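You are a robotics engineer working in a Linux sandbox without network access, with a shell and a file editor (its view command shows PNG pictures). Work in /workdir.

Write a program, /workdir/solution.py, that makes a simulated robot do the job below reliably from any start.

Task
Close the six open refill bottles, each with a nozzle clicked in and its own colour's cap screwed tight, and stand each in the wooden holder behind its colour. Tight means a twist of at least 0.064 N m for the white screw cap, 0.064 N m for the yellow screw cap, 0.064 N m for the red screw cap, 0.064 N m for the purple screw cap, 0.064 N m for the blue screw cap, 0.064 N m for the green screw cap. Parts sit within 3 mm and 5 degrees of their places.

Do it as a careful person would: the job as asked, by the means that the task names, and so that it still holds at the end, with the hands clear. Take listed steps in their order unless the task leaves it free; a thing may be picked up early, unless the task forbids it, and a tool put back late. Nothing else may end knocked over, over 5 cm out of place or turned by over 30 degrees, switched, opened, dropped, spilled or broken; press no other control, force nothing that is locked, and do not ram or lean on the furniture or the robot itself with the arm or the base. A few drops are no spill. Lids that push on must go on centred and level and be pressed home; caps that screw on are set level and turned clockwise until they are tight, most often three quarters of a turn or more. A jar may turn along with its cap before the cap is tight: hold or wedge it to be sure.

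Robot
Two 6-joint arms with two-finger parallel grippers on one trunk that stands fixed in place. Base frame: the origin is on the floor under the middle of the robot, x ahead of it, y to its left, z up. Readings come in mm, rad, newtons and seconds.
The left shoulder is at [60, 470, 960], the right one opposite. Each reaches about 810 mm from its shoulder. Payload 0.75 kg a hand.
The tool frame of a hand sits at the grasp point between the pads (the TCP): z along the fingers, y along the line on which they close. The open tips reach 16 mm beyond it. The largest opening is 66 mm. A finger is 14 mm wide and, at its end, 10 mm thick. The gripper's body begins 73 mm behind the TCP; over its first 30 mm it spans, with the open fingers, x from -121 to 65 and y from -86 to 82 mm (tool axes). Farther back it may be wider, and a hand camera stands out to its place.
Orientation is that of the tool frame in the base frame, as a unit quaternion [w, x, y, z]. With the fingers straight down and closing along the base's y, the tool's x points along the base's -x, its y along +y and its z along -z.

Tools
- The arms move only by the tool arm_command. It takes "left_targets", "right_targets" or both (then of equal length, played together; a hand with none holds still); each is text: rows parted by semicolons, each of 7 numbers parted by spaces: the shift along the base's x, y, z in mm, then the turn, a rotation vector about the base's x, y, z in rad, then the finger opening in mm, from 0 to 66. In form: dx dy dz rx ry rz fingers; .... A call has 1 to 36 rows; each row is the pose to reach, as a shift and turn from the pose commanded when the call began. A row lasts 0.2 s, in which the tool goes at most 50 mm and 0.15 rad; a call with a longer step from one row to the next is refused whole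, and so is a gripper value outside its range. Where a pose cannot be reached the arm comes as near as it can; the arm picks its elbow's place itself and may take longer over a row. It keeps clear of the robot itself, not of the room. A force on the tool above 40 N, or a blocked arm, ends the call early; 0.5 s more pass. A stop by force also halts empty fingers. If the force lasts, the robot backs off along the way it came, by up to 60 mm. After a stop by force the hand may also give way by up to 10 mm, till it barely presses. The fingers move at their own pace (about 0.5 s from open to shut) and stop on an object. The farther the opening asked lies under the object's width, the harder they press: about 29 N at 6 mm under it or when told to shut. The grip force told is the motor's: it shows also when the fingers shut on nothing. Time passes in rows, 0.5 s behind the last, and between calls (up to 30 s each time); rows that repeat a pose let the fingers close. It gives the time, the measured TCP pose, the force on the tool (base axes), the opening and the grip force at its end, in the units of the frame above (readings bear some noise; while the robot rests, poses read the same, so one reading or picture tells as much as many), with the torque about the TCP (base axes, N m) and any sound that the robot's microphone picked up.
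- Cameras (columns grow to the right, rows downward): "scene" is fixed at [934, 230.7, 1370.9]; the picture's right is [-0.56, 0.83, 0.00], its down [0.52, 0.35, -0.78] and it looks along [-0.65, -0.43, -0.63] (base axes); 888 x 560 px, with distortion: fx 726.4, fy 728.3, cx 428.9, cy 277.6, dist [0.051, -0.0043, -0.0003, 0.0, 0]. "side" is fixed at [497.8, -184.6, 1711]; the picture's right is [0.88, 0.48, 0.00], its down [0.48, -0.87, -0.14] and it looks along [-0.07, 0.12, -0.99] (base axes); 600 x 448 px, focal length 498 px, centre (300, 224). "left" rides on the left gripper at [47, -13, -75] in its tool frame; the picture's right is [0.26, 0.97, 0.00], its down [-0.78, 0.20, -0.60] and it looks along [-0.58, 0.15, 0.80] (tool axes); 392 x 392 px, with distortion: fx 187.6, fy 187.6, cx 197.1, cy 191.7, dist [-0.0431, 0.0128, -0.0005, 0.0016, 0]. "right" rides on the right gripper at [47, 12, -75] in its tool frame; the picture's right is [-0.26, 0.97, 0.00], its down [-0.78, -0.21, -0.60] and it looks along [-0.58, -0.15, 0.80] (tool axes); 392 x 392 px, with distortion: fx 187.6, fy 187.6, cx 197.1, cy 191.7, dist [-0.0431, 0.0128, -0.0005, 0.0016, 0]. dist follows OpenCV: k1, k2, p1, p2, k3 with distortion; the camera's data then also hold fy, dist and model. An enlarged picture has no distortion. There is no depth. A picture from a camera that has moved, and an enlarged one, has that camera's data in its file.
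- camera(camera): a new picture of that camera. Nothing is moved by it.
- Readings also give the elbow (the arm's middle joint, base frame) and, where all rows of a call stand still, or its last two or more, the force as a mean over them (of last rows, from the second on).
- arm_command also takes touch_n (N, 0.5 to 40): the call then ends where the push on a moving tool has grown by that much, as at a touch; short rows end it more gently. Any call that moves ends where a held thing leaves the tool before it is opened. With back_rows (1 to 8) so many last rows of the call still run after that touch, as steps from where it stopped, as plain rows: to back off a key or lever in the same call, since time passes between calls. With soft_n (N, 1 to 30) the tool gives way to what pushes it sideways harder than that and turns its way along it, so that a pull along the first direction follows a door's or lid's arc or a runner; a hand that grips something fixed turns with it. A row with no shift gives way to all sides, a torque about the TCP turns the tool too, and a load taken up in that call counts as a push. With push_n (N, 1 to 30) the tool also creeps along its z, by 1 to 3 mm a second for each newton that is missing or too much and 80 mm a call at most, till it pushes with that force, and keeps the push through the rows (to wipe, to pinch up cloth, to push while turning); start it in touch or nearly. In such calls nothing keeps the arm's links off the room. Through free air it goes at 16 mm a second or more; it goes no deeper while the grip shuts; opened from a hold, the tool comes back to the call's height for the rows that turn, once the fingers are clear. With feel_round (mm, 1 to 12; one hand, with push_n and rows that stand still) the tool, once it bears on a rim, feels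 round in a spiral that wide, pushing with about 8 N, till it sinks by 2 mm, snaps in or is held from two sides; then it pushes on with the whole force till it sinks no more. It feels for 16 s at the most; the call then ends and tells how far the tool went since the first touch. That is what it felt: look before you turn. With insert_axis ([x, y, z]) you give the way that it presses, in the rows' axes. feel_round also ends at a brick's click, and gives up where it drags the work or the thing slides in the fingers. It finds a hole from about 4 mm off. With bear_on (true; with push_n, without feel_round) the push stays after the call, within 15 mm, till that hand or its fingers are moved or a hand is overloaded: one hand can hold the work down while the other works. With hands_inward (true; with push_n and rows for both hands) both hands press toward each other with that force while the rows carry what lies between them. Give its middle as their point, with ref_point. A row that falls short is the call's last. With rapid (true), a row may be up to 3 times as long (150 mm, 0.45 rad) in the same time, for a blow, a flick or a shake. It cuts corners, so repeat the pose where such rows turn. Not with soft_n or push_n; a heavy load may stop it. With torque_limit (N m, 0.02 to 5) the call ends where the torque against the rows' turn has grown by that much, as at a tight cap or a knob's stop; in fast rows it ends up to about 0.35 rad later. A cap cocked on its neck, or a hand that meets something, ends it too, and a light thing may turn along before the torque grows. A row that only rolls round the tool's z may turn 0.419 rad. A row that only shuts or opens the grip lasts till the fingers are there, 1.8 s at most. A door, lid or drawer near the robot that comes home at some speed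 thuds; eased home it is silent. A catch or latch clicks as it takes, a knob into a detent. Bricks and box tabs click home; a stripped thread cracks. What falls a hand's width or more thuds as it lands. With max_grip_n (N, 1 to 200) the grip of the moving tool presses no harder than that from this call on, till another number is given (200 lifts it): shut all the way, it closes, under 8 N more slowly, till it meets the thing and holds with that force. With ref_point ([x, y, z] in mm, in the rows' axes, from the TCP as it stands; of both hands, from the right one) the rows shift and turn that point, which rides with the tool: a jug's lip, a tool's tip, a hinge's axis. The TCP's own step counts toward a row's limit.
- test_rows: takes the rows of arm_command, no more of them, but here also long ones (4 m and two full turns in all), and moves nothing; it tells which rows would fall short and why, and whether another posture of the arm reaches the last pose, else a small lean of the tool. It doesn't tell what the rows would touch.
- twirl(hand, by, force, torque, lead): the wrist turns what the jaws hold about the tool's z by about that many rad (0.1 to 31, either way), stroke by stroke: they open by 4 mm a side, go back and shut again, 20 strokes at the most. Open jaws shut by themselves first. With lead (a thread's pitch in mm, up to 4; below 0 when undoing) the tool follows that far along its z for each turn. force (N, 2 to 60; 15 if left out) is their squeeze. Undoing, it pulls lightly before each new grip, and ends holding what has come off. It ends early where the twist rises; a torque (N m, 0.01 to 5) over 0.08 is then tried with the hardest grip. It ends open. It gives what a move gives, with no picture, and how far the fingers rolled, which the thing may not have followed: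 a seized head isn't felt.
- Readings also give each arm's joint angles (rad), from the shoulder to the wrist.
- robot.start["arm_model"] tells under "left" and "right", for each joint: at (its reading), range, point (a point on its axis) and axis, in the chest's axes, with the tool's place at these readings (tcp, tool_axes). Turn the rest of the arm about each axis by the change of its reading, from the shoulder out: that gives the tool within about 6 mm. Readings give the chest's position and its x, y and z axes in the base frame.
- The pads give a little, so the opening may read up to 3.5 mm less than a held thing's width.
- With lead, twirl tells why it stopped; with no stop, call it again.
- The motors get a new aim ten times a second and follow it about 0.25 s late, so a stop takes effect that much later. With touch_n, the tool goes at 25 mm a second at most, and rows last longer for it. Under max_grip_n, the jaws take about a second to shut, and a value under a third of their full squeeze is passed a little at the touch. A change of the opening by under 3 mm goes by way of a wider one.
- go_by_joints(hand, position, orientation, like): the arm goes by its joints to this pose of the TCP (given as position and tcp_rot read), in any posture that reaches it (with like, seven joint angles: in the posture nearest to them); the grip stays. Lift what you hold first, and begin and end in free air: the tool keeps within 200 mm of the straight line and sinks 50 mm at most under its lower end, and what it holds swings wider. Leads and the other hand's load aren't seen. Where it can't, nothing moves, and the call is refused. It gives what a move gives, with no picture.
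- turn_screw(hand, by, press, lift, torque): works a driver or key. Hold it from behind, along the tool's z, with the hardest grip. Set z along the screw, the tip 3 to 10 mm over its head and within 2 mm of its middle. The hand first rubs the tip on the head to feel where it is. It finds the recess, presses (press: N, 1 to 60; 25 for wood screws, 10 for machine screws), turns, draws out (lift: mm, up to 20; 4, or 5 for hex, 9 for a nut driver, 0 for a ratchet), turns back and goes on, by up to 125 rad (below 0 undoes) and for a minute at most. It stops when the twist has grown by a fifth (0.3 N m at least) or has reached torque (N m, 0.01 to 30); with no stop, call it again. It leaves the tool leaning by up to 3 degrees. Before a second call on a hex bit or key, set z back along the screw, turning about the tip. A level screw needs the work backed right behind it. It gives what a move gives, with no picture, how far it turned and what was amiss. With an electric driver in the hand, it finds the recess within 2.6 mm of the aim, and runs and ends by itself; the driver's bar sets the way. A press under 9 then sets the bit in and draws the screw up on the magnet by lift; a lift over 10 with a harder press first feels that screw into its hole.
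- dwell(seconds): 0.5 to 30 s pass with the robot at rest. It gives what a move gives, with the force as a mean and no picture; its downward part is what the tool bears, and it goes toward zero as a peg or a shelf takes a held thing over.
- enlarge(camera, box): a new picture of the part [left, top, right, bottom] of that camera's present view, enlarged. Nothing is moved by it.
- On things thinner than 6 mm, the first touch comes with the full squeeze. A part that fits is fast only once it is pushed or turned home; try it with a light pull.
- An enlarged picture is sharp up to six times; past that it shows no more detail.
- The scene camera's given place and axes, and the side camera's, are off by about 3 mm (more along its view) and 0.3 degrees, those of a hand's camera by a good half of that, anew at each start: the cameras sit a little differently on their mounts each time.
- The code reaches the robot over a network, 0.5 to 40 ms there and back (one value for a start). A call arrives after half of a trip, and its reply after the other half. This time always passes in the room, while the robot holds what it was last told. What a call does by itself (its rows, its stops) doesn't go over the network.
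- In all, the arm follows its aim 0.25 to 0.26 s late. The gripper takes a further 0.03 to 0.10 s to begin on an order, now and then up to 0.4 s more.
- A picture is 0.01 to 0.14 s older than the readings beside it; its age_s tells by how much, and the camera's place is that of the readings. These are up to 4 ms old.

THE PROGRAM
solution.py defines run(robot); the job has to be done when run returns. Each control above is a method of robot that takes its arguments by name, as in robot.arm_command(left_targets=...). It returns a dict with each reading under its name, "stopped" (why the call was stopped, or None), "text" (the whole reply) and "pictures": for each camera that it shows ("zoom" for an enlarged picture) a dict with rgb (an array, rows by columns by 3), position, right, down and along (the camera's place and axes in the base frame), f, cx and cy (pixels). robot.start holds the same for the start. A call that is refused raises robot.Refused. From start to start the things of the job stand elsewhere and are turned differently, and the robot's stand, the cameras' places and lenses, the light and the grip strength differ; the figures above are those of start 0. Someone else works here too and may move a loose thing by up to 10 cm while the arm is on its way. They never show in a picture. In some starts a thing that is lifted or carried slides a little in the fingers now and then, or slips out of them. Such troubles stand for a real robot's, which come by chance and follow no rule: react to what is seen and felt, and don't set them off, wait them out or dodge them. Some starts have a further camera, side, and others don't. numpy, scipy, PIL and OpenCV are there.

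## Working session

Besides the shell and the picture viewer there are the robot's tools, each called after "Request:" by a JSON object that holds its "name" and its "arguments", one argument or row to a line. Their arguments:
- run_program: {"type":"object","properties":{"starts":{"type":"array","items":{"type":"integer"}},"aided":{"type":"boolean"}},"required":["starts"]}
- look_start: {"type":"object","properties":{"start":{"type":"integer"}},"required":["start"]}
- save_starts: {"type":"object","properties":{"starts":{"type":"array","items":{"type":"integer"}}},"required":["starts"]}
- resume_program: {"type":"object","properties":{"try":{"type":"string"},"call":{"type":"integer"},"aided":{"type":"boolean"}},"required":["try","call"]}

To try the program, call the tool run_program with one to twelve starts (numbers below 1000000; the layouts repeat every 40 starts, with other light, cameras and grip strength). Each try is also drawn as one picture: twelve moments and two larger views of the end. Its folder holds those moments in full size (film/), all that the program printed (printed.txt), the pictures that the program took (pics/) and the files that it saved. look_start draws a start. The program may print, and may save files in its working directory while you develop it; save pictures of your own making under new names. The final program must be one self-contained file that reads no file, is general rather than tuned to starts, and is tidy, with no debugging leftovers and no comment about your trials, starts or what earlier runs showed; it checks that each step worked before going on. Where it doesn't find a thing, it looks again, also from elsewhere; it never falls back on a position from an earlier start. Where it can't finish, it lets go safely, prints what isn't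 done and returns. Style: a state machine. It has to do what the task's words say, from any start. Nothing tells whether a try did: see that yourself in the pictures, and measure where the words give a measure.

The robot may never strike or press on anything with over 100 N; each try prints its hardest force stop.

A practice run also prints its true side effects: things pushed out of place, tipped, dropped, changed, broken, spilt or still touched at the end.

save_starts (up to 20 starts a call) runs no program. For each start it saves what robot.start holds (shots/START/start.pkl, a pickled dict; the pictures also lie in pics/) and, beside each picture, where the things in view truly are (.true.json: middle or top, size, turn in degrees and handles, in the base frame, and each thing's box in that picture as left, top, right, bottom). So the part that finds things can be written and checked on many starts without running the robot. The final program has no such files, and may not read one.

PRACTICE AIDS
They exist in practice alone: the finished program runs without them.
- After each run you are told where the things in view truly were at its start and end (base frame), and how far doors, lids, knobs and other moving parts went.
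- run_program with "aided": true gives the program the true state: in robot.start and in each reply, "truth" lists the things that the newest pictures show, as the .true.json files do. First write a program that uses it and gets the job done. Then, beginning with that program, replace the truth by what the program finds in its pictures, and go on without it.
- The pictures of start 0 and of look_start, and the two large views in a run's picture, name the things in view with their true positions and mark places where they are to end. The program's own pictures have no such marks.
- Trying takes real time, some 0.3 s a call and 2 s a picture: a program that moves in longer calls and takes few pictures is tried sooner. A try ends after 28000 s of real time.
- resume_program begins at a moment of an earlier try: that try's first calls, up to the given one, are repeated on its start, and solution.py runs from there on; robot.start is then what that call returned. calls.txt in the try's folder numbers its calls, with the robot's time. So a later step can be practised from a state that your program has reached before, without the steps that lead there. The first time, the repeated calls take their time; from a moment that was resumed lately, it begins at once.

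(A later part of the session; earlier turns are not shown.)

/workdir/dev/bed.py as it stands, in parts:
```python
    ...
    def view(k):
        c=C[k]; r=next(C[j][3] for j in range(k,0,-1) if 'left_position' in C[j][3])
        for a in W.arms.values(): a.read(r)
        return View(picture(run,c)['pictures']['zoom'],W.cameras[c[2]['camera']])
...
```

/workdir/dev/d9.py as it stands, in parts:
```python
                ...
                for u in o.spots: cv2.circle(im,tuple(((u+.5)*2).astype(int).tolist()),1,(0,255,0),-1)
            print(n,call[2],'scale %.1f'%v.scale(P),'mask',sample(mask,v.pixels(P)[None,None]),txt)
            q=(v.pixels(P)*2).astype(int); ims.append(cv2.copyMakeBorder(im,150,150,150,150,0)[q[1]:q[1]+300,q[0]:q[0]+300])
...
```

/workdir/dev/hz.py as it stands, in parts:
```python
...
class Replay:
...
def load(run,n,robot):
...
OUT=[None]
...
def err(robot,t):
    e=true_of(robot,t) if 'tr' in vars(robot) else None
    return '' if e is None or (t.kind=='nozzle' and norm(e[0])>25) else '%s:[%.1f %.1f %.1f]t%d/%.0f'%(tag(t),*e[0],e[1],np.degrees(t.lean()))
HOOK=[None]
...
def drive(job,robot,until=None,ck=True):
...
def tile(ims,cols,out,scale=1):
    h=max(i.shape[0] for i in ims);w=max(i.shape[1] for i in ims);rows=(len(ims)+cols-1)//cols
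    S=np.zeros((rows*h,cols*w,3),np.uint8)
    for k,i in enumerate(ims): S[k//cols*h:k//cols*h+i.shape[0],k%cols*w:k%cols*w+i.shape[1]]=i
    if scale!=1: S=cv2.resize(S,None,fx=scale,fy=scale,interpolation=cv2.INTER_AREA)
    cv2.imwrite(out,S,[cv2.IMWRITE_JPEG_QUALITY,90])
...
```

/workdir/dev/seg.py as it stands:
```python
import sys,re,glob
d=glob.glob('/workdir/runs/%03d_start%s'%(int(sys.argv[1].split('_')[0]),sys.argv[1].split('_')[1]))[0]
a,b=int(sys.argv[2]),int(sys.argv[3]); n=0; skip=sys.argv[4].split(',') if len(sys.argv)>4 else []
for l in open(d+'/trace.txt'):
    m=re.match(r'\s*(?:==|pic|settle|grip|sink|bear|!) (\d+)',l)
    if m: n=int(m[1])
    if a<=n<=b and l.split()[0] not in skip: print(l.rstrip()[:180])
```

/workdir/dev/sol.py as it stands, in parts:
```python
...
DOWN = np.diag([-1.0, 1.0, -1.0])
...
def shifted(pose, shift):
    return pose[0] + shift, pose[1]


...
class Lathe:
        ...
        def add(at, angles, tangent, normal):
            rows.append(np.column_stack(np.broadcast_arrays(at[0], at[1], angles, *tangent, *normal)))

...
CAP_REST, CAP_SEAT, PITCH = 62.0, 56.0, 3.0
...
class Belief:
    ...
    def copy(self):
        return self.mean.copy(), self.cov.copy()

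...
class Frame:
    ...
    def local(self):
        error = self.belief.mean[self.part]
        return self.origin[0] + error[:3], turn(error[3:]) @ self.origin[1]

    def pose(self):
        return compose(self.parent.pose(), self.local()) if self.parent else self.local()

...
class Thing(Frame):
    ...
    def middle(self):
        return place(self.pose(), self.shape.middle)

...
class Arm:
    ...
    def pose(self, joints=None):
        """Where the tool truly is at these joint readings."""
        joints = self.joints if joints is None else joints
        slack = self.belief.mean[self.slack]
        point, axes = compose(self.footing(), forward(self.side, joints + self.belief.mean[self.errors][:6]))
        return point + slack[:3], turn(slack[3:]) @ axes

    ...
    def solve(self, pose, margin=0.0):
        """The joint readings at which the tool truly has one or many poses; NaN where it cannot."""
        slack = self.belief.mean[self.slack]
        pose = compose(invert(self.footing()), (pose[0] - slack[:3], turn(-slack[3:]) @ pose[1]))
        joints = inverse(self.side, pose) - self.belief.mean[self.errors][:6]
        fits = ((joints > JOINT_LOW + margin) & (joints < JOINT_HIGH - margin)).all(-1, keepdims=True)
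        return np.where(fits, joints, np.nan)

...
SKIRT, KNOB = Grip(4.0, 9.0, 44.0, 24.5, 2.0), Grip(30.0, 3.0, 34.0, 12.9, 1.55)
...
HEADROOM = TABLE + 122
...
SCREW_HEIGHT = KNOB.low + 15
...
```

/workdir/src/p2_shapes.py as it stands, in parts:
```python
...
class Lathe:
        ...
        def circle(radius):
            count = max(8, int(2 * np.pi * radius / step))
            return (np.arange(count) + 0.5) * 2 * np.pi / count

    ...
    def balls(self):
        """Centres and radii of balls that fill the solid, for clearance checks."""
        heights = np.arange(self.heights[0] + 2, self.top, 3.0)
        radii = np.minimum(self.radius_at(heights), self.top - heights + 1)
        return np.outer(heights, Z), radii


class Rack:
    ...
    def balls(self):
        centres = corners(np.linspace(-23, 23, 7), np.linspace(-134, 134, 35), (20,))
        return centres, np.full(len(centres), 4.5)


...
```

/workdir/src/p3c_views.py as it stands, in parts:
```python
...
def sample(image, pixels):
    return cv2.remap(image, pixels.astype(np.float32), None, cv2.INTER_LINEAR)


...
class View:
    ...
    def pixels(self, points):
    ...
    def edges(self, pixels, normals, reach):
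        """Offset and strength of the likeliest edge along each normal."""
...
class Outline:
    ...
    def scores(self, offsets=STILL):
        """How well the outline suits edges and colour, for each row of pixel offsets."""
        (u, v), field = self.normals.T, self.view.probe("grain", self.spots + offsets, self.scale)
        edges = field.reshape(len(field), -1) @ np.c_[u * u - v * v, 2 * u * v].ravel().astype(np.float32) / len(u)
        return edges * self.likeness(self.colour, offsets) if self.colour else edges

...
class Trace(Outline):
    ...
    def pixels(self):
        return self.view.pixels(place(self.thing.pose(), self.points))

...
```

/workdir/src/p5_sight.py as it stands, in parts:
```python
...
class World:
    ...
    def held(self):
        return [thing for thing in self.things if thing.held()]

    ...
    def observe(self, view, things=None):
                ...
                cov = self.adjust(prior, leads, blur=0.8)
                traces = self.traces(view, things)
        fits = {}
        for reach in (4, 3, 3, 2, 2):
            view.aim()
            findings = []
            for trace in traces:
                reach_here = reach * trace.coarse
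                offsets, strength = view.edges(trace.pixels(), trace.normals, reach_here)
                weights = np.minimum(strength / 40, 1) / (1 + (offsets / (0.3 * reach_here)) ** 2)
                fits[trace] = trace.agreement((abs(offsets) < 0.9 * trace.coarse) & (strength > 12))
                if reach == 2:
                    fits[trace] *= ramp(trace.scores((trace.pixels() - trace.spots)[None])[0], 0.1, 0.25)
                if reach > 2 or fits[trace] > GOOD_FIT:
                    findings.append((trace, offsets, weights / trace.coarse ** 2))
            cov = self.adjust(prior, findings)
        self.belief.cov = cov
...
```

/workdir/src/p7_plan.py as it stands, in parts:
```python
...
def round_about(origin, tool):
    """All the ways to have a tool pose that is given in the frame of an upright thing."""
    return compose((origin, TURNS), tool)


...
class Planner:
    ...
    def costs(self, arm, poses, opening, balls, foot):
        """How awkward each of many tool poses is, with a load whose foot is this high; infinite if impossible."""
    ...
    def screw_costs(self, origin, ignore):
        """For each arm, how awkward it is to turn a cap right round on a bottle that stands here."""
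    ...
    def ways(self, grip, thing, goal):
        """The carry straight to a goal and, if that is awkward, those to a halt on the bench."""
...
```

View /workdir/runs/043_start150/film.png

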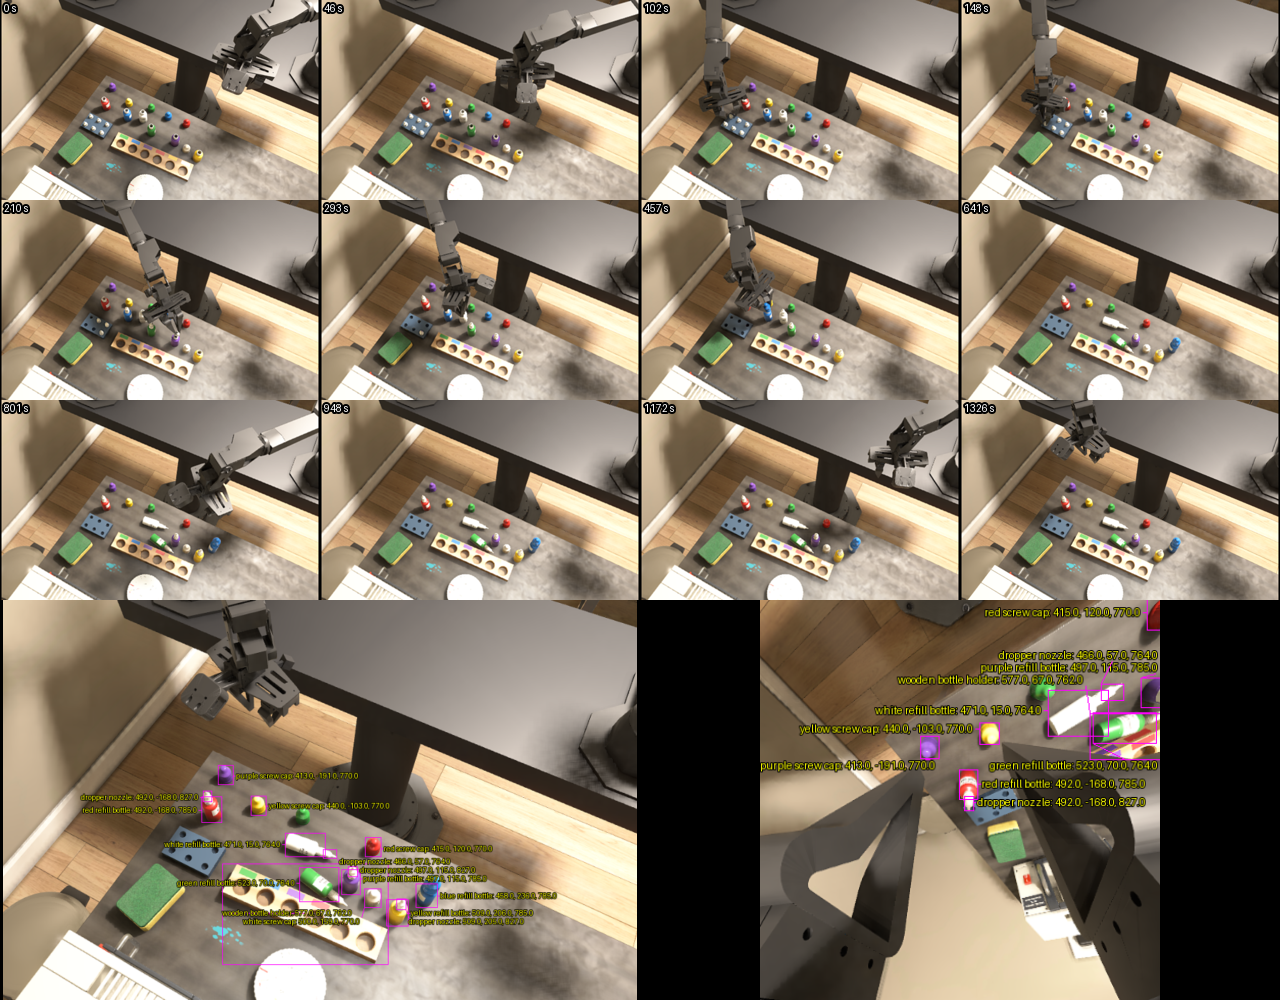

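```bash
cd /workdir/dev; python3 seg.py 043_150 331 416 | cut -c1-200; cat > /tmp/t4.py <<'EOF'
import sys; sys.path.insert(0,'/workdir/dev')
from hz import *
for n in (331,381):
    R=Replay('043_150'); job=load('043_150',n,R); W=job.world; P=job.planner; b=W.bottles['blue']; c=W.caps['blue']
    o=b.pose()[0]; print(o,P.screw_costs(o,[b,c]))
    poses=round_about(o,(Z*(CAP_SEAT+SCREW_HEIGHT),DOWN))
    for arm in W.arms.values():
        able=np.isfinite(arm.solve(poses,0.3)).all(1); ways=P.costs(arm,poses,KNOB.opening,P.balls([b,c]),o[2]+CAP_SEAT)
        print(arm.side,able.sum(),ways[able].round(1)); print(arm.solve(poses)[0], arm.solve(shifted(poses,Z*(HEADROOM-o[2]-CAP_SEAT)))[0])
EOF
python3 /tmp/t4.py
```

```text
    pic 331 right f438 gB73 bB77 wB69 gC58
    pic 331 scene f4190 gB77 bB85 wB81 yC53~ gC53~ bC69
   peer wB:[2.2 0.1 0.0]t0/0
== 331 plan_cap ('blue', 'cap') t=420 real=980 cpu=130
== 331 take ('blue', 'cap') t=420 real=999 cpu=136
  take blue cap right at [418.  51. 750.] tilt 16 q [ 1.03  1.09  0.76 -0.19  1.05 -2.52] cost 0.6
    pic 334 right f188 yB86~ gB81 bB96~ pB83 wB84 rC86 yC85~ gC62~ bC85 wC62
    pic 336 scene f2482 H100~ gB79 bB78 pB74 wB83 rC80 yC85 gC72 bC81 wC66~
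    pic 338 right f537 bC94
   peer
   settle 339 [ 1.47 -0.01 -1.58] [ 0.15  0.15 -0.2 ] fz 0.3
    pic 340 right f396 bC80
   peer
   settle 343 [-0.86  0.09  1.04] [-0.02 -0.02  0.02] fz -1.7
   grip 344 0 w 24.5 22.8
== 344 deliver ('blue', 'cap') t=438 real=1023 cpu=138
  put blue cap to blue bottle [489. -75. 812.]
    pic 346 right f391 wB100~ rC79 gC71~ bC58
    pic 350 right f188 H56~ rB90 gB85 bB89~ wB63 gC70 bC69 pC45~
    pic 352 scene f2307 gB78 bB79 pB61~ wB77 yC62~ gC70 bC52~
   settle 353 [-1.25 -0.02 -0.65] [ 0.16 -0.07  0.01] fz 0.8
    pic 355 right f378 rB86~ bB91~ wB64 gC69 bC72 pC21~
    pic 355 scene f4068 gB66~ bB83 wB80 yC57~ gC64 bC74~
   peer  bB:[2.3 -0.3 0.1]t0/0 local [-2.15 -0.   21.81] [16.6 -0.2]
   settle 356 [-0.75 -0.12 -2.25] [-0.36  0.18  0.05] fz 0.7
    pic 358 right f338 rB94~ bB84~ wB52 gC61 bC69 pC16~
    pic 358 scene f4113 gB66~ bB95~ wB79 gC61 bC76~
   peer  bB:[2.3 -0.3 0.1]t0/0 local [-2.07  0.02 21.69] [16.58 -0.25]
   settle 360 [ 0.67 -0.43  0.72] [ 0.11 -0.06  0.12] fz -1.2
   sink 361 7.0 False [3.03 0.2  9.15] f [-4.1 -4.2  8.2]
   settle 367 [-0.95 -0.74  0.16] [-0.07  0.2  -0.  ] fz 1.7
   sink 368 7.0 False [3.03 1.22 8.97] f [-0.8  0.   6.5]
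   settle 371 [-0.64 -0.37 -0.74] [-0.1   0.2   0.33] fz -0.8
   sink 372 7.0 False [0.69 1.18 7.69] f [-1.5 -1.7  5.3]
   settle 374 [-0.06  0.79  0.8 ] [0.1  0.09 0.03] fz -2.3
   sink 375 7.0 True [0.41 0.2  4.25] f [0.8 0.3 1.4]
   sink 376 2.8 True [ 1.07  0.22 -0.43] f [1.1 0.1 8.6]
   bear 377 F 0 off [ 1.06  0.32 -0.24] lean 0.1 f [-2.4 -0.9  1.9] mz -0.03 w 24.5 q5 2.18
   grip 378 44.0 w 44.3 0.0
    pic 381 right f499 rB82~ bB93~ wB56~ yC76~ bC77
    pic 381 right f499 rB84~ bB93~ wB59~ yC69~ bC73
    pic 381 scene f4562 bB94~ wB79 yC47~ gC42~ bC68
   peer  local [ 0.12 -0.12 62.59] [-0.1   0.78]
== 381 plan_screwing ('blue', 'screw') t=480 real=1113 cpu=146
== 381 take ('blue', 'screw') t=480 real=1115 cpu=148
  take blue cap left at [489. -73. 813.] tilt 32 q [-0.86  1.04  0.73 -0.15  0.83 -2.89] cost 1.7
    pic 385 left f188 H55~ rB86 bB97~ wB74 rC80 yC86~ gC69 bC80 pC72
    pic 387 scene f2339 rB77 gB69 bB90~ pB54~ wB81~ yC92~ bC70~ pC59
    pic 389 left f492 rB94~ bB100~ wB59 bC54
   peer  local [ 0.21  0.   62.77] [-0.21  0.69]
   settle 391 [-0.15  0.04 -2.37] [-0.09 -0.09  0.09] fz 1.4
    pic 392 left f382 rB90~ bB98~ wB68 gC20~ bC78
   peer  local [ 0.17  0.04 62.7 ] [-0.39  0.61]
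   settle 400 [1.37 0.84 1.13] [ 0.19 -0.07 -0.05] fz -1.0
   grip 401 0 w 24.4 22.6
== 402 deliver ('blue', 'screw') t=508 real=1146 cpu=150
  put blue cap to None [452. 238. 750.]
    pic 404 left f391 rB70 wB68 gC74 bC70 pC53~
    pic 407 left f188 H64 yB83 bC59
    pic 407 left f188 H65 yB88 bC75
    pic 409 scene f2062 H92~ yB90 pB79 rC93 bC64~ wC64
   settle 412 [-1.3  -0.26 31.57] [-0.08  0.32  0.14] fz -2.9
    pic 414 left f421 yB100~ bC24
    pic 414 left f421 yB100~ bC24
    pic 414 scene f4558 yB80 bC3~ wC0~
    pic 414 scene f4558 yB80 bC54~ wC0~
   peer  local [-8.35 -0.   21.35] [28.78 -0.35]
   ! 415 stopped in row 2 (left hand): the force on the tool passed its limit at 45 N (the readings are from after the stop); the commanded pose is now the measured one ['stops so 
   settle 415 [ 15.57 -10.36  43.18] [-0.54 -4.34 -2.5 ] fz 5.0
   ! 416 None ['stops so far: 1, the hardest at 45 N']
   grip 416 0 w 24.2 22.4
PRINT Trouble: the left arm was stopped: stopped in row 2 (left hand): the force on the tool passed its limit at 45 N (the readings are from after the stop); the commanded pose is 
== 416 recover ('blue', 'screw') t=530 real=1195 cpu=156
[488.69 -74.69 749.94] [ inf 2.76]
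left 0 []
[nan nan nan nan nan nan] [nan nan nan nan nan nan]
right 26 [2.9 2.9 2.9 2.9 2.9 2.9 2.9 2.9 2.9 2.9 2.9 2.9 2.9 2.9 3.  2.9 2.7 2.7 2.9 2.9 2.9 2.9 2.9 2.9 2.9 2.9]
[ 0.75  0.99  0.66 -0.01  1.48  0.7 ] [ 0.75  1.03  0.36 -0.01  1.74  0.69]
[489.33 -73.34 749.94] [inf inf]
left 0 []
[nan nan nan nan nan nan] [nan nan nan nan nan nan]
right 26 [inf inf inf inf inf inf inf inf inf inf inf inf inf inf inf inf inf inf inf inf inf inf inf inf inf inf]
[ 0.75  1.    0.64 -0.    1.49  0.69] [ 0.75  1.06  0.31 -0.    1.76  0.69]
```

```bash
cd /workdir/dev; python3 seg.py 043_146 100 225 bear,sink | cut -c1-170
```

```text
   grip 103 30.0 w 30.5 0.0
    pic 106 right f419 H76~ gB65~ bB72 wB75
    pic 106 scene f3452 H95~ rB81~ bB80 wB78 yC88~
   peer wB:[5.3 -0.2 0.0]t0/0
== 106 plan_nozzle ('red', 'nozzle') t=161 real=424 cpu=62
== 106 take ('red', 'nozzle') t=161 real=432 cpu=64
  take nozzle right at [ 499. -302.  755.] tilt 8 q [ 0.44  0.63  1.62 -0.21  0.83 -1.98] cost 3.8
    pic 109 right f188 gB73~ bB80 wB78~ yC100~ gC86 bC77 wC86~ N57 N53 N59 N78
    pic 111 scene f2018 H89~ N81 N77 N88 N78
    pic 113 right f684 N86 N98~
   peer N:[4.6 0.7 -0.3]t0/0
   settle 114 [-0.62 -0.51 -0.8 ] [-0.1   0.15  0.08] fz 1.1
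    pic 115 right f553 N82 N86~
   peer N:[4.6 0.7 -0.3]t0/0
   settle 115 [-0.61 -0.41 -0.69] [-0.12  0.13  0.08] fz 1.1
   grip 116 0 w 10.7 28.1
== 118 deliver ('red', 'nozzle') t=176 real=456 cpu=67
  put nozzle to red bottle [ 440. -300.  812.]
    pic 120 right f399 bB95 gC61~ N71 N91~ N83 N89~
    pic 122 right f188 H65~ rB82 bB89~ wB74~ yC94~ gC66~ pC80 N84 N0~ N87 N78
    pic 122 right f188 H64~ rB82 bB87~ wB74~ yC94~ gC66~ pC79 N84 N22~ N86 N78
    pic 124 scene f1951 H93~ rB88 gB79 bB79 wB78 pC72 N84 N0~ N78 N78~
    pic 124 scene f1951 H93~ rB88 gB79 bB79 wB78 pC72 N84 N54~ N77 N79~
   settle 125 [-0.79 -1.17 -0.26] [-0.39 -0.12 -0.06] fz 2.3
    pic 127 right f410 rB56 bB43~ yC80~ pC53~ N16~
    pic 127 right f410 rB63~ bB44~ yC79~ pC53~ N25
    pic 127 scene f3463 rB87 bB78 wB76~ pC53 N68~ N7~
    pic 127 scene f3463 rB88 bB80 wB76~ pC51 N68~ N7~
    pic 130 right f320 rB63~ bB46~ wB59~ yC95~ gC48~ pC55 N100~ N23~ N98
    pic 130 right f320 rB64~ bB46~ wB72~ yC95~ gC48~ pC57 N100~ N28 N98
    pic 130 scene f3107 rB89 bB86 wB80 pC53 N81 N4~
    pic 130 scene f3107 rB90 bB86 wB80 pC53 N81 N6~
PRINT Trouble: the nozzle does not show where it should be.
== 130 recover ('red', 'nozzle') t=190 real=527 cpu=80
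== 131 deliver ('red', 'nozzle') t=196 real=533 cpu=80
  put nozzle to red bottle [ 440. -300.  812.]
    pic 132 right f404 rB70 bB77~ wB74~ yC87~ gC60~ pC72 N100~ N2~
    pic 132 right f404 rB70 bB77~ wB74~ yC89~ gC67~ pC73 N100~ N15
    pic 134 right f188 H62~ rB82 bB77~ wB77~ yC88~ gC70~ pC73 N81 N13~ N83 N81
    pic 136 scene f1967 H93~ rB88 gB73 bB78 wB80 pC69 N83 N0~ N70 N68~
    pic 136 scene f1967 H93~ rB88 gB73 bB78 wB80 pC69 N83 N0~ N70 N68~
    pic 138 right f185 H64~ rB79 bB77~ wB79~ yC87~ gC68~ pC72 N89 N45~ N84 N82
   settle 140 [-0.25  0.58 -0.7 ] [ 0.22  0.14 -0.03] fz -0.7
    pic 142 right f408 rB66 bB40~ yC87~ pC62~ N45~
    pic 142 scene f3460 rB90 bB83 wB78~ pC55 N71~ N6~
    pic 142 scene f3460 rB98~ bB86~ wB78~ pC59 N71~ N61~
   peer N:[3.2 0.5 2.3]t1/0 rB:[4.8 -0.1 0.0]t0/0 local [ 0.2  -0.61 26.07] [ 8.12 -1.11]
   settle 143 [ 0.04 -0.28  0.08] [-0.   -0.02 -0.08] fz -1.2
    pic 145 right f405 rB65 bB49~ yC76~ pC52~ N23~
    pic 145 right f405 rB65 bB51~ yC77~ pC53~ N32~
    pic 145 scene f3460 rB90 bB84 wB77~ pC55 N73~ N39~
    pic 148 right f321 rB61 bB42~ wB79~ yC89~ gC55~ pC67 N81~ N41~ N72~
    pic 148 right f321 rB61 bB46~ wB79~ yC89~ gC55~ pC67 N81~ N26 N68~
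    pic 148 scene f3107 rB88 bB84 wB79 pC54 N83 N22~
    pic 148 scene f3107 rB90 bB88 wB79 pC55 N83 N27~
PRINT Trouble: the nozzle does not show where it should be.
== 148 recover ('red', 'nozzle') t=215 real=613 cpu=97
== 149 deliver ('red', 'nozzle') t=220 real=618 cpu=97
  put nozzle to red bottle [ 440. -300.  812.]
    pic 150 right f411 rB60 bB74~ wB73~ yC86~ gC63~ pC70 N100~ N65~
    pic 150 right f411 rB61 bB74~ wB73~ yC89~ gC63~ pC70 N100~ N49~
    pic 152 right f188 H64~ rB81 bB78~ wB75~ yC87~ gC80~ pC75 N81 N12~ N80 N71
    pic 152 right f188 H64~ rB82 bB78~ wB75~ yC87~ gC80~ pC75 N76 N43~ N80 N75
    pic 154 scene f1959 H93~ rB87 gB80 bB76 wB80 pC71 N83 N0~ N79 N79~
    pic 154 scene f1959 H93~ rB87 gB80 bB76 wB80 pC71 N83 N47~ N79 N79~
   settle 156 [1.49 0.79 0.45] [ 0.15 -0.15 -0.2 ] fz -1.5
    pic 158 right f420 rB59 bB41~ yC79~ pC68~ N28~
    pic 158 right f420 rB63~ bB41~ yC79~ pC71~ N38
    pic 158 scene f3463 rB88 bB78 wB78~ pC55 N70~ N43~
    pic 158 scene f3463 rB95~ bB84~ wB78~ pC59 N70~ N67~
   peer N:[2.8 1.4 4.8]t1/0 rB:[4.8 -0.1 0.1]t0/0 local [ 0.64 -0.25 28.65] [ 7.64 -0.66]
   settle 161 [ 0.12  1.09 -0.3 ] [ 0.11  0.08 -0.13] fz -2.1
    pic 163 right f410 rB42 bB17~ yC70~ pC25~ N16~
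    pic 163 right f410 rB33 bB32~ yC63~ pC65~ N23
    pic 163 right f410 rB19 bB2~ yC67~ pC67~ N10~
    pic 163 scene f3463 rB86 bB78 wB77~ pC46 N70~ N8~
    pic 163 scene f3463 rB92 bB84~ wB77~ pC20 N70~ N51~
   peer N:[1.6 3.1 5.0]t1/0 rB:[4.8 -0.1 0.1]t0/0 local [ 1.16 -0.12 30.16] [ 7.51 -0.91]
   settle 165 [-0.52  0.15  0.48] [-0.12 -0.08 -0.22] fz 0.6
   grip 176 30.0 w 29.9 0.1
    pic 179 right f641 rB68 bB0~ yC76~ N0
    pic 179 right f641 rB75 bB0~ yC73~ N45
    pic 179 scene f3460 rB9 bB78 wB73~ pC42 N18
    pic 179 scene f3460 rB90 bB77 wB73~ pC43 N8
    pic 179 scene f3460 rB89 bB77 wB73~ pC48 N8
    pic 182 right f449 rB50 bB47~ yC68 pC54~ N0
    pic 182 right f449 rB54 bB49~ yC68 pC54~ N54
    pic 182 scene f3463 rB85 bB77 wB77~ pC65 N8
    pic 182 scene f3463 rB85 bB77 wB77~ pC64 N8
PRINT Trouble: the nozzle does not show where it should be.
== 183 recover ('red', 'nozzle') t=261 real=737 cpu=119
== 183 search ('red', 'nozzle') t=261 real=737 cpu=119
    pic 185 scene f1764 H87~ rB85 gB77 bB78 wB79 yC84 gC37~ pC72 N84 N7 N71 N76
    pic 185 scene f1764 H87~ rB85 gB77 bB78 wB79 yC84 gC37~ pC72 N84 N40 N71 N76
    pic 185 scene f1764 H87~ rB84 gB77 bB78 wB79 yC84 gC37~ pC73 N84 N78 N74 N76
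    pic 185 scene f1764 H87~ rB84 gB77 bB78 wB79 yC84 gC37~ pC73 N84 N78 N74 N76
    pic 187 scene f3472 N84 N85 N77 N80
    pic 189 right f794 N94 N72
    pic 191 scene f3472 N85 N84 N77 N79
  world H:[4.7 -0.0 0.1]t0/0w5 rB:[4.9 0.3 0.1]t0/0w6 yB:[5.2 0.8 0.0]t0/0w6 gB:[5.0 0.1 0.1]t0/0w5 bB:[4.9 0.4 0.0]t0/0w6 pB:[4.4 0.3 0.0]t0/0w6 wB:[5.3 -0.1 0.0]t0/0w7 
  arm left [-25.63   5.     5.2   52.53   6.22  31.39] [1.35 0.79 1.01] mount [ 0.7   0.22 -0.18]
  arm right [-7.62 -0.01 -6.58 34.98  8.39  1.18] [-4.6  -2.45 -1.04] mount [-2.45  1.29  0.74]
== 191 plan_nozzle ('red', 'nozzle') t=287 real=804 cpu=135
== 191 take ('red', 'nozzle') t=287 real=813 cpu=137
  take nozzle right at [ 535. -272.  755.] tilt 8 q [ 0.47  0.81  1.26 -0.2   1.09 -1.35] cost 3.6
    pic 193 right f188 H67 rB81 yB70 pB70 wB96~ rC87~ yC0~ pC47~ N64 N69~ N62 N72
    pic 195 scene f2016 rB84 pC77 N82 N83 N73 N80
    pic 197 right f712 N81
   peer N:[4.3 0.3 -0.5]t0/0
   settle 198 [ 0.22 -0.49 -0.71] [-0.12  0.16 -0.15] fz 0.9
    pic 199 right f562 N96
   peer N:[4.3 0.3 -0.5]t0/0
   settle 199 [ 0.18 -0.4  -0.62] [-0.13  0.15 -0.14] fz 0.9
   grip 200 0 w 10.6 28.1
== 203 deliver ('red', 'nozzle') t=302 real=842 cpu=139
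  put nozzle to red bottle [ 440. -300.  812.]
    pic 205 right f402 H83~ N26~
    pic 205 right f402 H83~ N12~
    pic 207 right f188 H62~ rB80 bB84~ wB74~ yC88~ gC80~ pC81 N50~ N85 N87 N77
    pic 207 right f188 H63~ rB81 bB84~ wB74~ yC88~ gC80~ pC82 N15~ N85 N87 N77
    pic 209 scene f1959 H92~ rB85 gB80 bB75 wB79 pC70 N0~ N100~ N82 N82~
    pic 209 scene f1959 H92~ rB85 gB80 bB75 wB79 pC71 N0~ N100~ N82 N82~
   settle 210 [-0.28  0.35 -2.35] [0.01 0.25 0.14] fz 0.3
    pic 212 right f407 rB63 bB45~ yC79~ pC62 N14~
    pic 212 right f407 rB73~ bB45~ yC79~ pC60 N36
    pic 212 scene f3463 rB90 bB77 wB78~ pC61 N10~
    pic 212 scene f3463 rB95~ bB83~ wB78~ pC58 N68~
   peer N:[2.8 2.2 2.0]t0/0 rB:[5.0 0.3 0.1]t0/0 local [ 1.2  -0.   26.94] [8.17 0.09]
   settle 213 [ 0.37 -0.6  -0.43] [ 0.04 -0.36 -0.1 ] fz -0.9
    pic 215 right f406 rB75 bB38~ yC75~ pC59 N10~
    pic 215 right f406 rB72~ bB50~ yC71~ pC63 N25
    pic 215 scene f3463 rB88 bB82 wB81~ pC56 N4~
    pic 215 scene f3463 rB92 bB85~ wB81~ pC58 N2~
    pic 218 right f321 rB70~ bB65~ wB81~ yC83~ gC74~ pC72 N12 N74~
    pic 218 right f321 rB66~ bB65~ wB81~ yC83~ gC74~ pC71 N45 N73~
    pic 218 scene f3125 rB89 bB77 wB71 pC57 N31~
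    pic 218 scene f3125 rB90 bB79 wB71 pC59 N25~
PRINT Trouble: the nozzle does not show where it should be.
== 218 recover ('red', 'nozzle') t=320 real=921 cpu=154
== 219 put_aside ('red', 'nozzle') t=325 real=926 cpu=154
   settle 221 [ 0.51 -0.04  0.57] [-0.1  -0.17 -0.44] fz 1.4
```

```bash
cd /workdir/dev; python3 hz.py 043_146 120 124 126 127 205 209 211 212 215 2>&1 | tail -3
```

```text
(no output)
```

View /workdir/view/a.jpg

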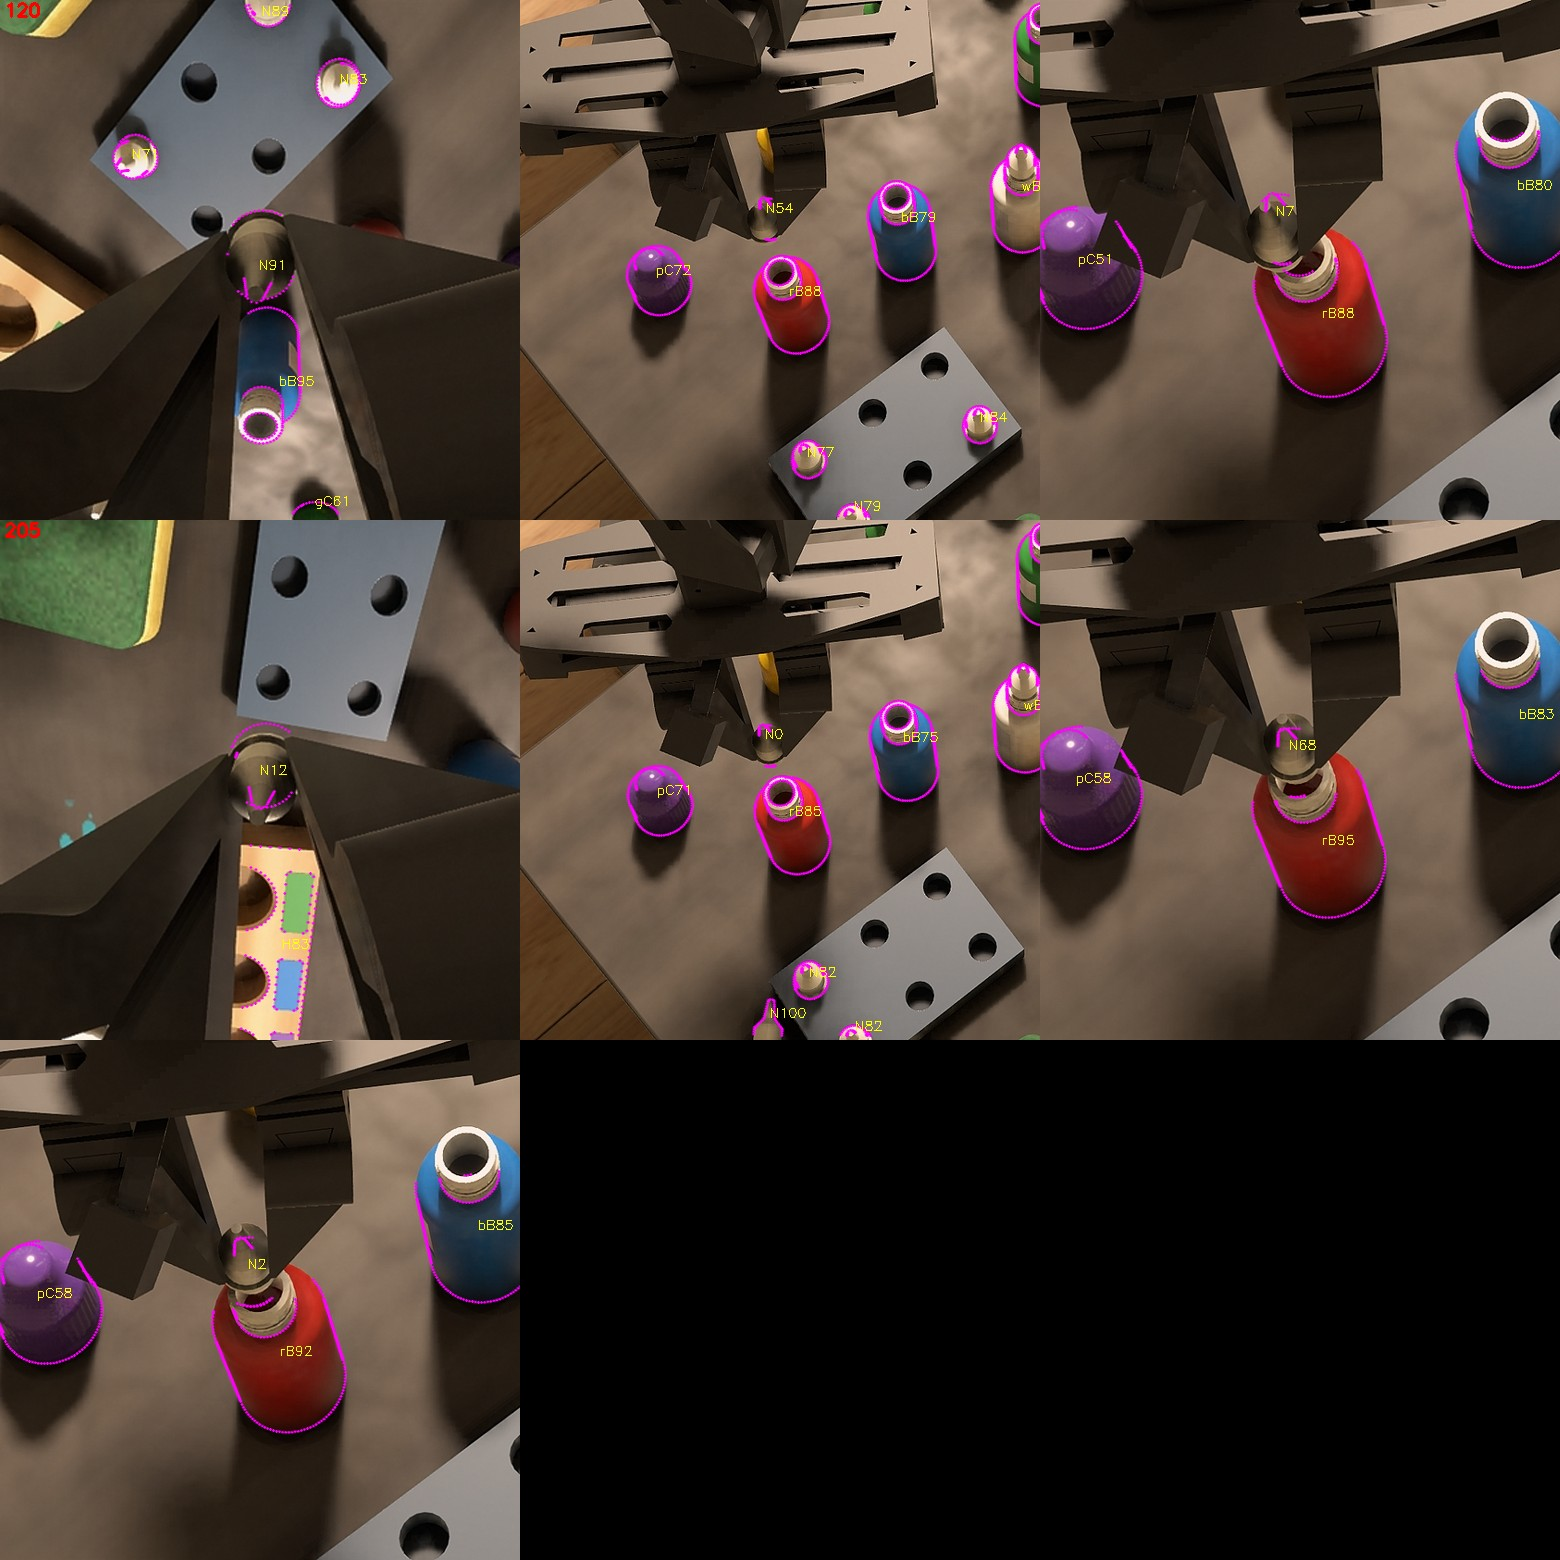

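```bash
cd /workdir/dev; python3 seg.py 043_146 113 118 | cut -c1-170;  python3 seg.py 043_146 197 203 | cut -c1-170; cat > /tmp/t5.py <<'EOF'
import sys; sys.path.insert(0,'/workdir/dev')
from hz import *
OUT[0]=None
def hook(W,view,fits):
    for t in W.held():
        cam=[k for k,c in W.cameras.items() if c is view.camera][0]
        f=[(round(f*100),round(tr.share,2),len(tr.points)) for tr,f in fits.items() if tr.thing is t]
        print(W.robot.n,cam,f,t.local()[0],np.degrees(t.local()[1][:2,2]),err(W.robot,t),'sd',np.sqrt(np.diag(W.belief.cov)[t.part])[:3])
HOOK[0]=hook
for a,b in ((106,130),(191,215)):
    R=Replay('043_146',b); job=load('043_146',a,R); drive(job,R,ck=False)
EOF
python3 /tmp/t5.py
```

```text
    pic 113 right f684 N86 N98~
   peer N:[4.6 0.7 -0.3]t0/0
   settle 114 [-0.62 -0.51 -0.8 ] [-0.1   0.15  0.08] fz 1.1
    pic 115 right f553 N82 N86~
   peer N:[4.6 0.7 -0.3]t0/0
   settle 115 [-0.61 -0.41 -0.69] [-0.12  0.13  0.08] fz 1.1
   grip 116 0 w 10.7 28.1
   bear 117 F 0 off [ 0.5   0.07 -0.03] lean 0.2 f [0.5 1.1 3.5] mz -0.05 w 10.7 q5 -1.97
== 118 deliver ('red', 'nozzle') t=176 real=456 cpu=67
  put nozzle to red bottle [ 440. -300.  812.]
    pic 197 right f712 N81
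   peer N:[4.3 0.3 -0.5]t0/0
   settle 198 [ 0.22 -0.49 -0.71] [-0.12  0.16 -0.15] fz 0.9
    pic 199 right f562 N96
   peer N:[4.3 0.3 -0.5]t0/0
   settle 199 [ 0.18 -0.4  -0.62] [-0.13  0.15 -0.14] fz 0.9
   grip 200 0 w 10.6 28.1
   bear 201 F 0 off [ 0.01 -0.05 -0.09] lean 0.2 f [ 0.8 -0.2  5.5] mz -0.01 w 10.6 q5 -1.36
   bear 202 F 0 off [ 0.1  -0.05  0.  ] lean 0.2 f [0.7 0.4 2. ] mz -0.01 w 10.6 q5 -1.36
== 203 deliver ('red', 'nozzle') t=302 real=842 cpu=139
  put nozzle to red bottle [ 440. -300.  812.]
120 right [(91, np.float64(0.46), 51)] [ 1.06 -0.11 26.08] [ 8.35 -0.  ] N:[4.1 -0.0 0.7]t0/1 sd [0.41 0.23 0.77]
122 right [(0, np.float64(0.45), 33)] [ 1.08 -0.1  26.1 ] [8.35 0.01] N:[3.9 0.2 -0.4]t1/0 sd [0.51 0.23 0.83]
122 right [(22, np.float64(0.46), 31)] [-0.08 -0.09 34.03] [8.35 0.02] N:[3.9 0.2 7.6]t1/0 sd [0.8  0.38 2.61]
124 scene [(0, np.float64(0.33), 36)] [ 1.08 -0.1  26.1 ] [8.35 0.01] N:[4.6 0.5 -0.5]t1/0 sd [0.51 0.23 0.83]
124 scene [(54, np.float64(0.33), 36)] [ 0.88 -0.14 25.88] [ 8.2  -0.14] N:[4.5 -2.3 -0.9]t1/0 sd [0.56 0.26 1.21]
127 right [(16, np.float64(0.45), 50)] [ 0.15 -0.38 25.59] [ 7.95 -0.33] N:[5.3 -2.3 0.9]t0/1 sd [0.52 0.25 0.99]
127 right [(25, np.float64(0.62), 73)] [-2.15 -0.56 36.08] [ 7.68 -0.54] N:[5.8 -2.9 11.7]t0/1 sd [0.8  0.4  2.67]
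127 scene [(7, np.float64(0.35), 43)] [ 0.15 -0.38 25.59] [ 7.95 -0.33] N:[5.3 -2.4 0.9]t0/1 sd [0.52 0.25 0.99]
127 scene [(7, np.float64(0.35), 43)] [ 0.15 -0.38 25.59] [ 7.95 -0.33] N:[5.3 -2.4 0.9]t0/1 sd [0.58 0.28 1.4 ]
130 right [(23, np.float64(0.56), 64)] [ 0.03 -0.44 25.75] [ 7.85 -0.41] N:[5.7 -2.1 1.4]t0/1 sd [0.8  0.4  2.66]
130 right [(28, np.float64(0.62), 71)] [ 0.03 -0.44 25.75] [ 7.85 -0.41] N:[5.7 -2.1 1.4]t0/1 sd [1.   0.51 3.63]
130 scene [(4, np.float64(0.33), 41)] [ 0.03 -0.44 25.75] [ 7.85 -0.41] N:[5.7 -2.1 1.4]t0/1 sd [0.8  0.4  2.66]
130 scene [(6, np.float64(0.34), 42)] [ 0.03 -0.44 25.75] [ 7.85 -0.41] N:[5.7 -2.1 1.4]t0/1 sd [0.83 0.42 2.84]
205 right [(26, np.float64(0.53), 60)] [ 1.25  0.   25.93] [ 7.99 -0.  ] N:[4.1 0.4 0.7]t0/0 sd [0.95 0.3  0.95]
205 right [(12, np.float64(0.52), 60)] [ 0.27  0.   32.86] [ 7.99 -0.  ] N:[4.1 0.5 7.7]t0/0 sd [1.13 0.43 2.65]
207 right [(50, np.float64(0.5), 37)] [ 1.07  0.01 26.06] [8.15 0.04] N:[4.5 0.6 0.1]t0/0 sd [0.49 0.25 0.84]
207 right [(15, np.float64(0.49), 33)] [ 0.22  0.01 32.  ] [8.15 0.04] N:[4.4 0.6 6.1]t0/0 sd [1.17 0.43 2.67]
209 scene [(0, np.float64(0.32), 35)] [ 1.07  0.01 26.06] [8.16 0.04] N:[4.5 0.9 0.7]t0/0 sd [0.49 0.25 0.84]
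209 scene [(0, np.float64(0.33), 36)] [ 1.07  0.01 26.06] [8.16 0.04] N:[4.5 0.9 0.7]t0/0 sd [0.54 0.28 1.3 ]
212 right [(14, np.float64(0.44), 49)] [ 1.06  0.01 26.05] [8.15 0.04] N:[5.2 0.8 0.2]t0/0 sd [0.49 0.25 0.84]
212 right [(36, np.float64(0.65), 76)] [-0.08  0.01 33.97] [8.15 0.04] N:[5.2 0.8 8.2]t0/0 sd [0.78 0.39 2.62]
212 scene [(10, np.float64(0.32), 40)] [ 1.06  0.01 26.05] [8.15 0.04] N:[5.2 0.8 0.2]t0/0 sd [0.49 0.25 0.84]
212 scene [(68, np.float64(0.33), 41)] [ 1.2  -0.   26.94] [8.17 0.09] N:[2.8 2.2 2.0]t0/0 sd [0.53 0.27 1.23]
215 right [(10, np.float64(0.46), 52)] [ 1.42 -0.1  29.67] [ 7.84 -0.11] N:[3.7 1.6 5.3]t0/0 sd [0.49 0.25 0.97]
215 right [(25, np.float64(0.61), 71)] [ 0.03 -0.18 44.56] [ 7.52 -0.32] N:[3.3 1.7 20.3]t0/0 sd [0.78 0.39 2.66]
215 scene [(4, np.float64(0.4), 49)] [ 1.42 -0.1  29.68] [ 7.84 -0.11] N:[3.7 1.6 5.3]t0/0 sd [0.49 0.25 0.97]
215 scene [(2, np.float64(0.41), 51)] [ 1.42 -0.1  29.68] [ 7.84 -0.11] N:[3.7 1.6 5.3]t0/0 sd [0.55 0.28 1.39]
```

```bash
cd /workdir/dev; cat > /tmp/t6.py <<'EOF'
import sys; sys.path.insert(0,'/workdir/dev')
from hz import *
OUT[0]=None; ims=[]; seen=set()
def hook(W,view,fits):
    cam=[k for k,c in W.cameras.items() if c is view.camera][0]
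    for tr,f in fits.items():
        if tr.thing.held() and (W.robot.n,cam) not in seen:
            seen.add((W.robot.n,cam))
            px=tr.pixels(); c=view.pixels(tr.thing.middle()); r=int(22*tr.scale); s=260/r/2
            M=np.array([[s,0,130-c[0]*s],[0,s,130-c[1]*s]])
            im=cv2.warpAffine((255*(view.rgb[...,::-1]/255.)**0.5).astype(np.uint8),M,(260,260),flags=cv2.INTER_CUBIC); im2=im.copy()
            off,st=view.edges(px,tr.normals,2*tr.coarse)
            for u,o,k in zip(px,off,st): cv2.circle(im2,tuple(np.round((M@np.r_[u,1])*8).astype(int).tolist()),6,(0,255,0) if abs(o)<.9*tr.coarse and k>12 else (0,255,255) if abs(o)<.9*tr.coarse else (0,0,255),-1,cv2.LINE_AA,3)
            cv2.putText(im,'%d %s %.0f'%(W.robot.n,cam,f*100),(4,16),0,0.5,(0,0,255),1)
            ims.extend([im,im2]); print(W.robot.n,cam,round(f,2),'grain %.2f'%tr.scores((px-tr.spots)[None])[0],'strength',np.percentile(st,[10,50,90]),'level',np.median(sample(view.smooth,px[None])[0],0),'scale %.1f'%tr.scale)
HOOK[0]=hook
for a,b in ((106,127),(191,212)):
    R=Replay('043_146',b); job=load('043_146',a,R); drive(job,R,ck=False)
tile(ims,4,'/workdir/view/a.jpg')
EOF
python3 /tmp/t6.py
```

```text
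120 right 0.91 grain 0.46 strength [ 26.31  64.89 128.45] level [69.9  56.19 41.99] scale 4.3
122 right 0.0 grain 0.08 strength [  2.04  48.41 115.34] level [117.37  95.    78.75] scale 2.0
124 scene 0.0 grain -0.01 strength [ 12.35  42.54 109.01] level [108.11  89.85  70.18] scale 2.7
127 right 0.16 grain 0.22 strength [  2.05  29.67 128.96] level [131.22 113.46  97.74] scale 4.3
127 scene 0.07 grain 0.18 strength [  1.13  37.66 127.  ] level [141.85 119.12  98.19] scale 4.6
205 right 0.26 grain 0.17 strength [ 20.29  75.78 169.95] level [94.39 82.44 68.23] scale 4.3
207 right 0.5 grain 0.19 strength [  5.23  49.83 110.01] level [110.94  95.72  79.4 ] scale 2.0
209 scene 0.0 grain 0.01 strength [ 0.   25.33 65.48] level [102.91  84.29  64.58] scale 2.7
212 right 0.14 grain 0.13 strength [ 10.47  67.32 145.38] level [112.53  96.26  78.71] scale 4.3
212 scene 0.1 grain 0.12 strength [ 22.79  44.71 143.7 ] level [109.66  91.7   70.46] scale 4.6
```

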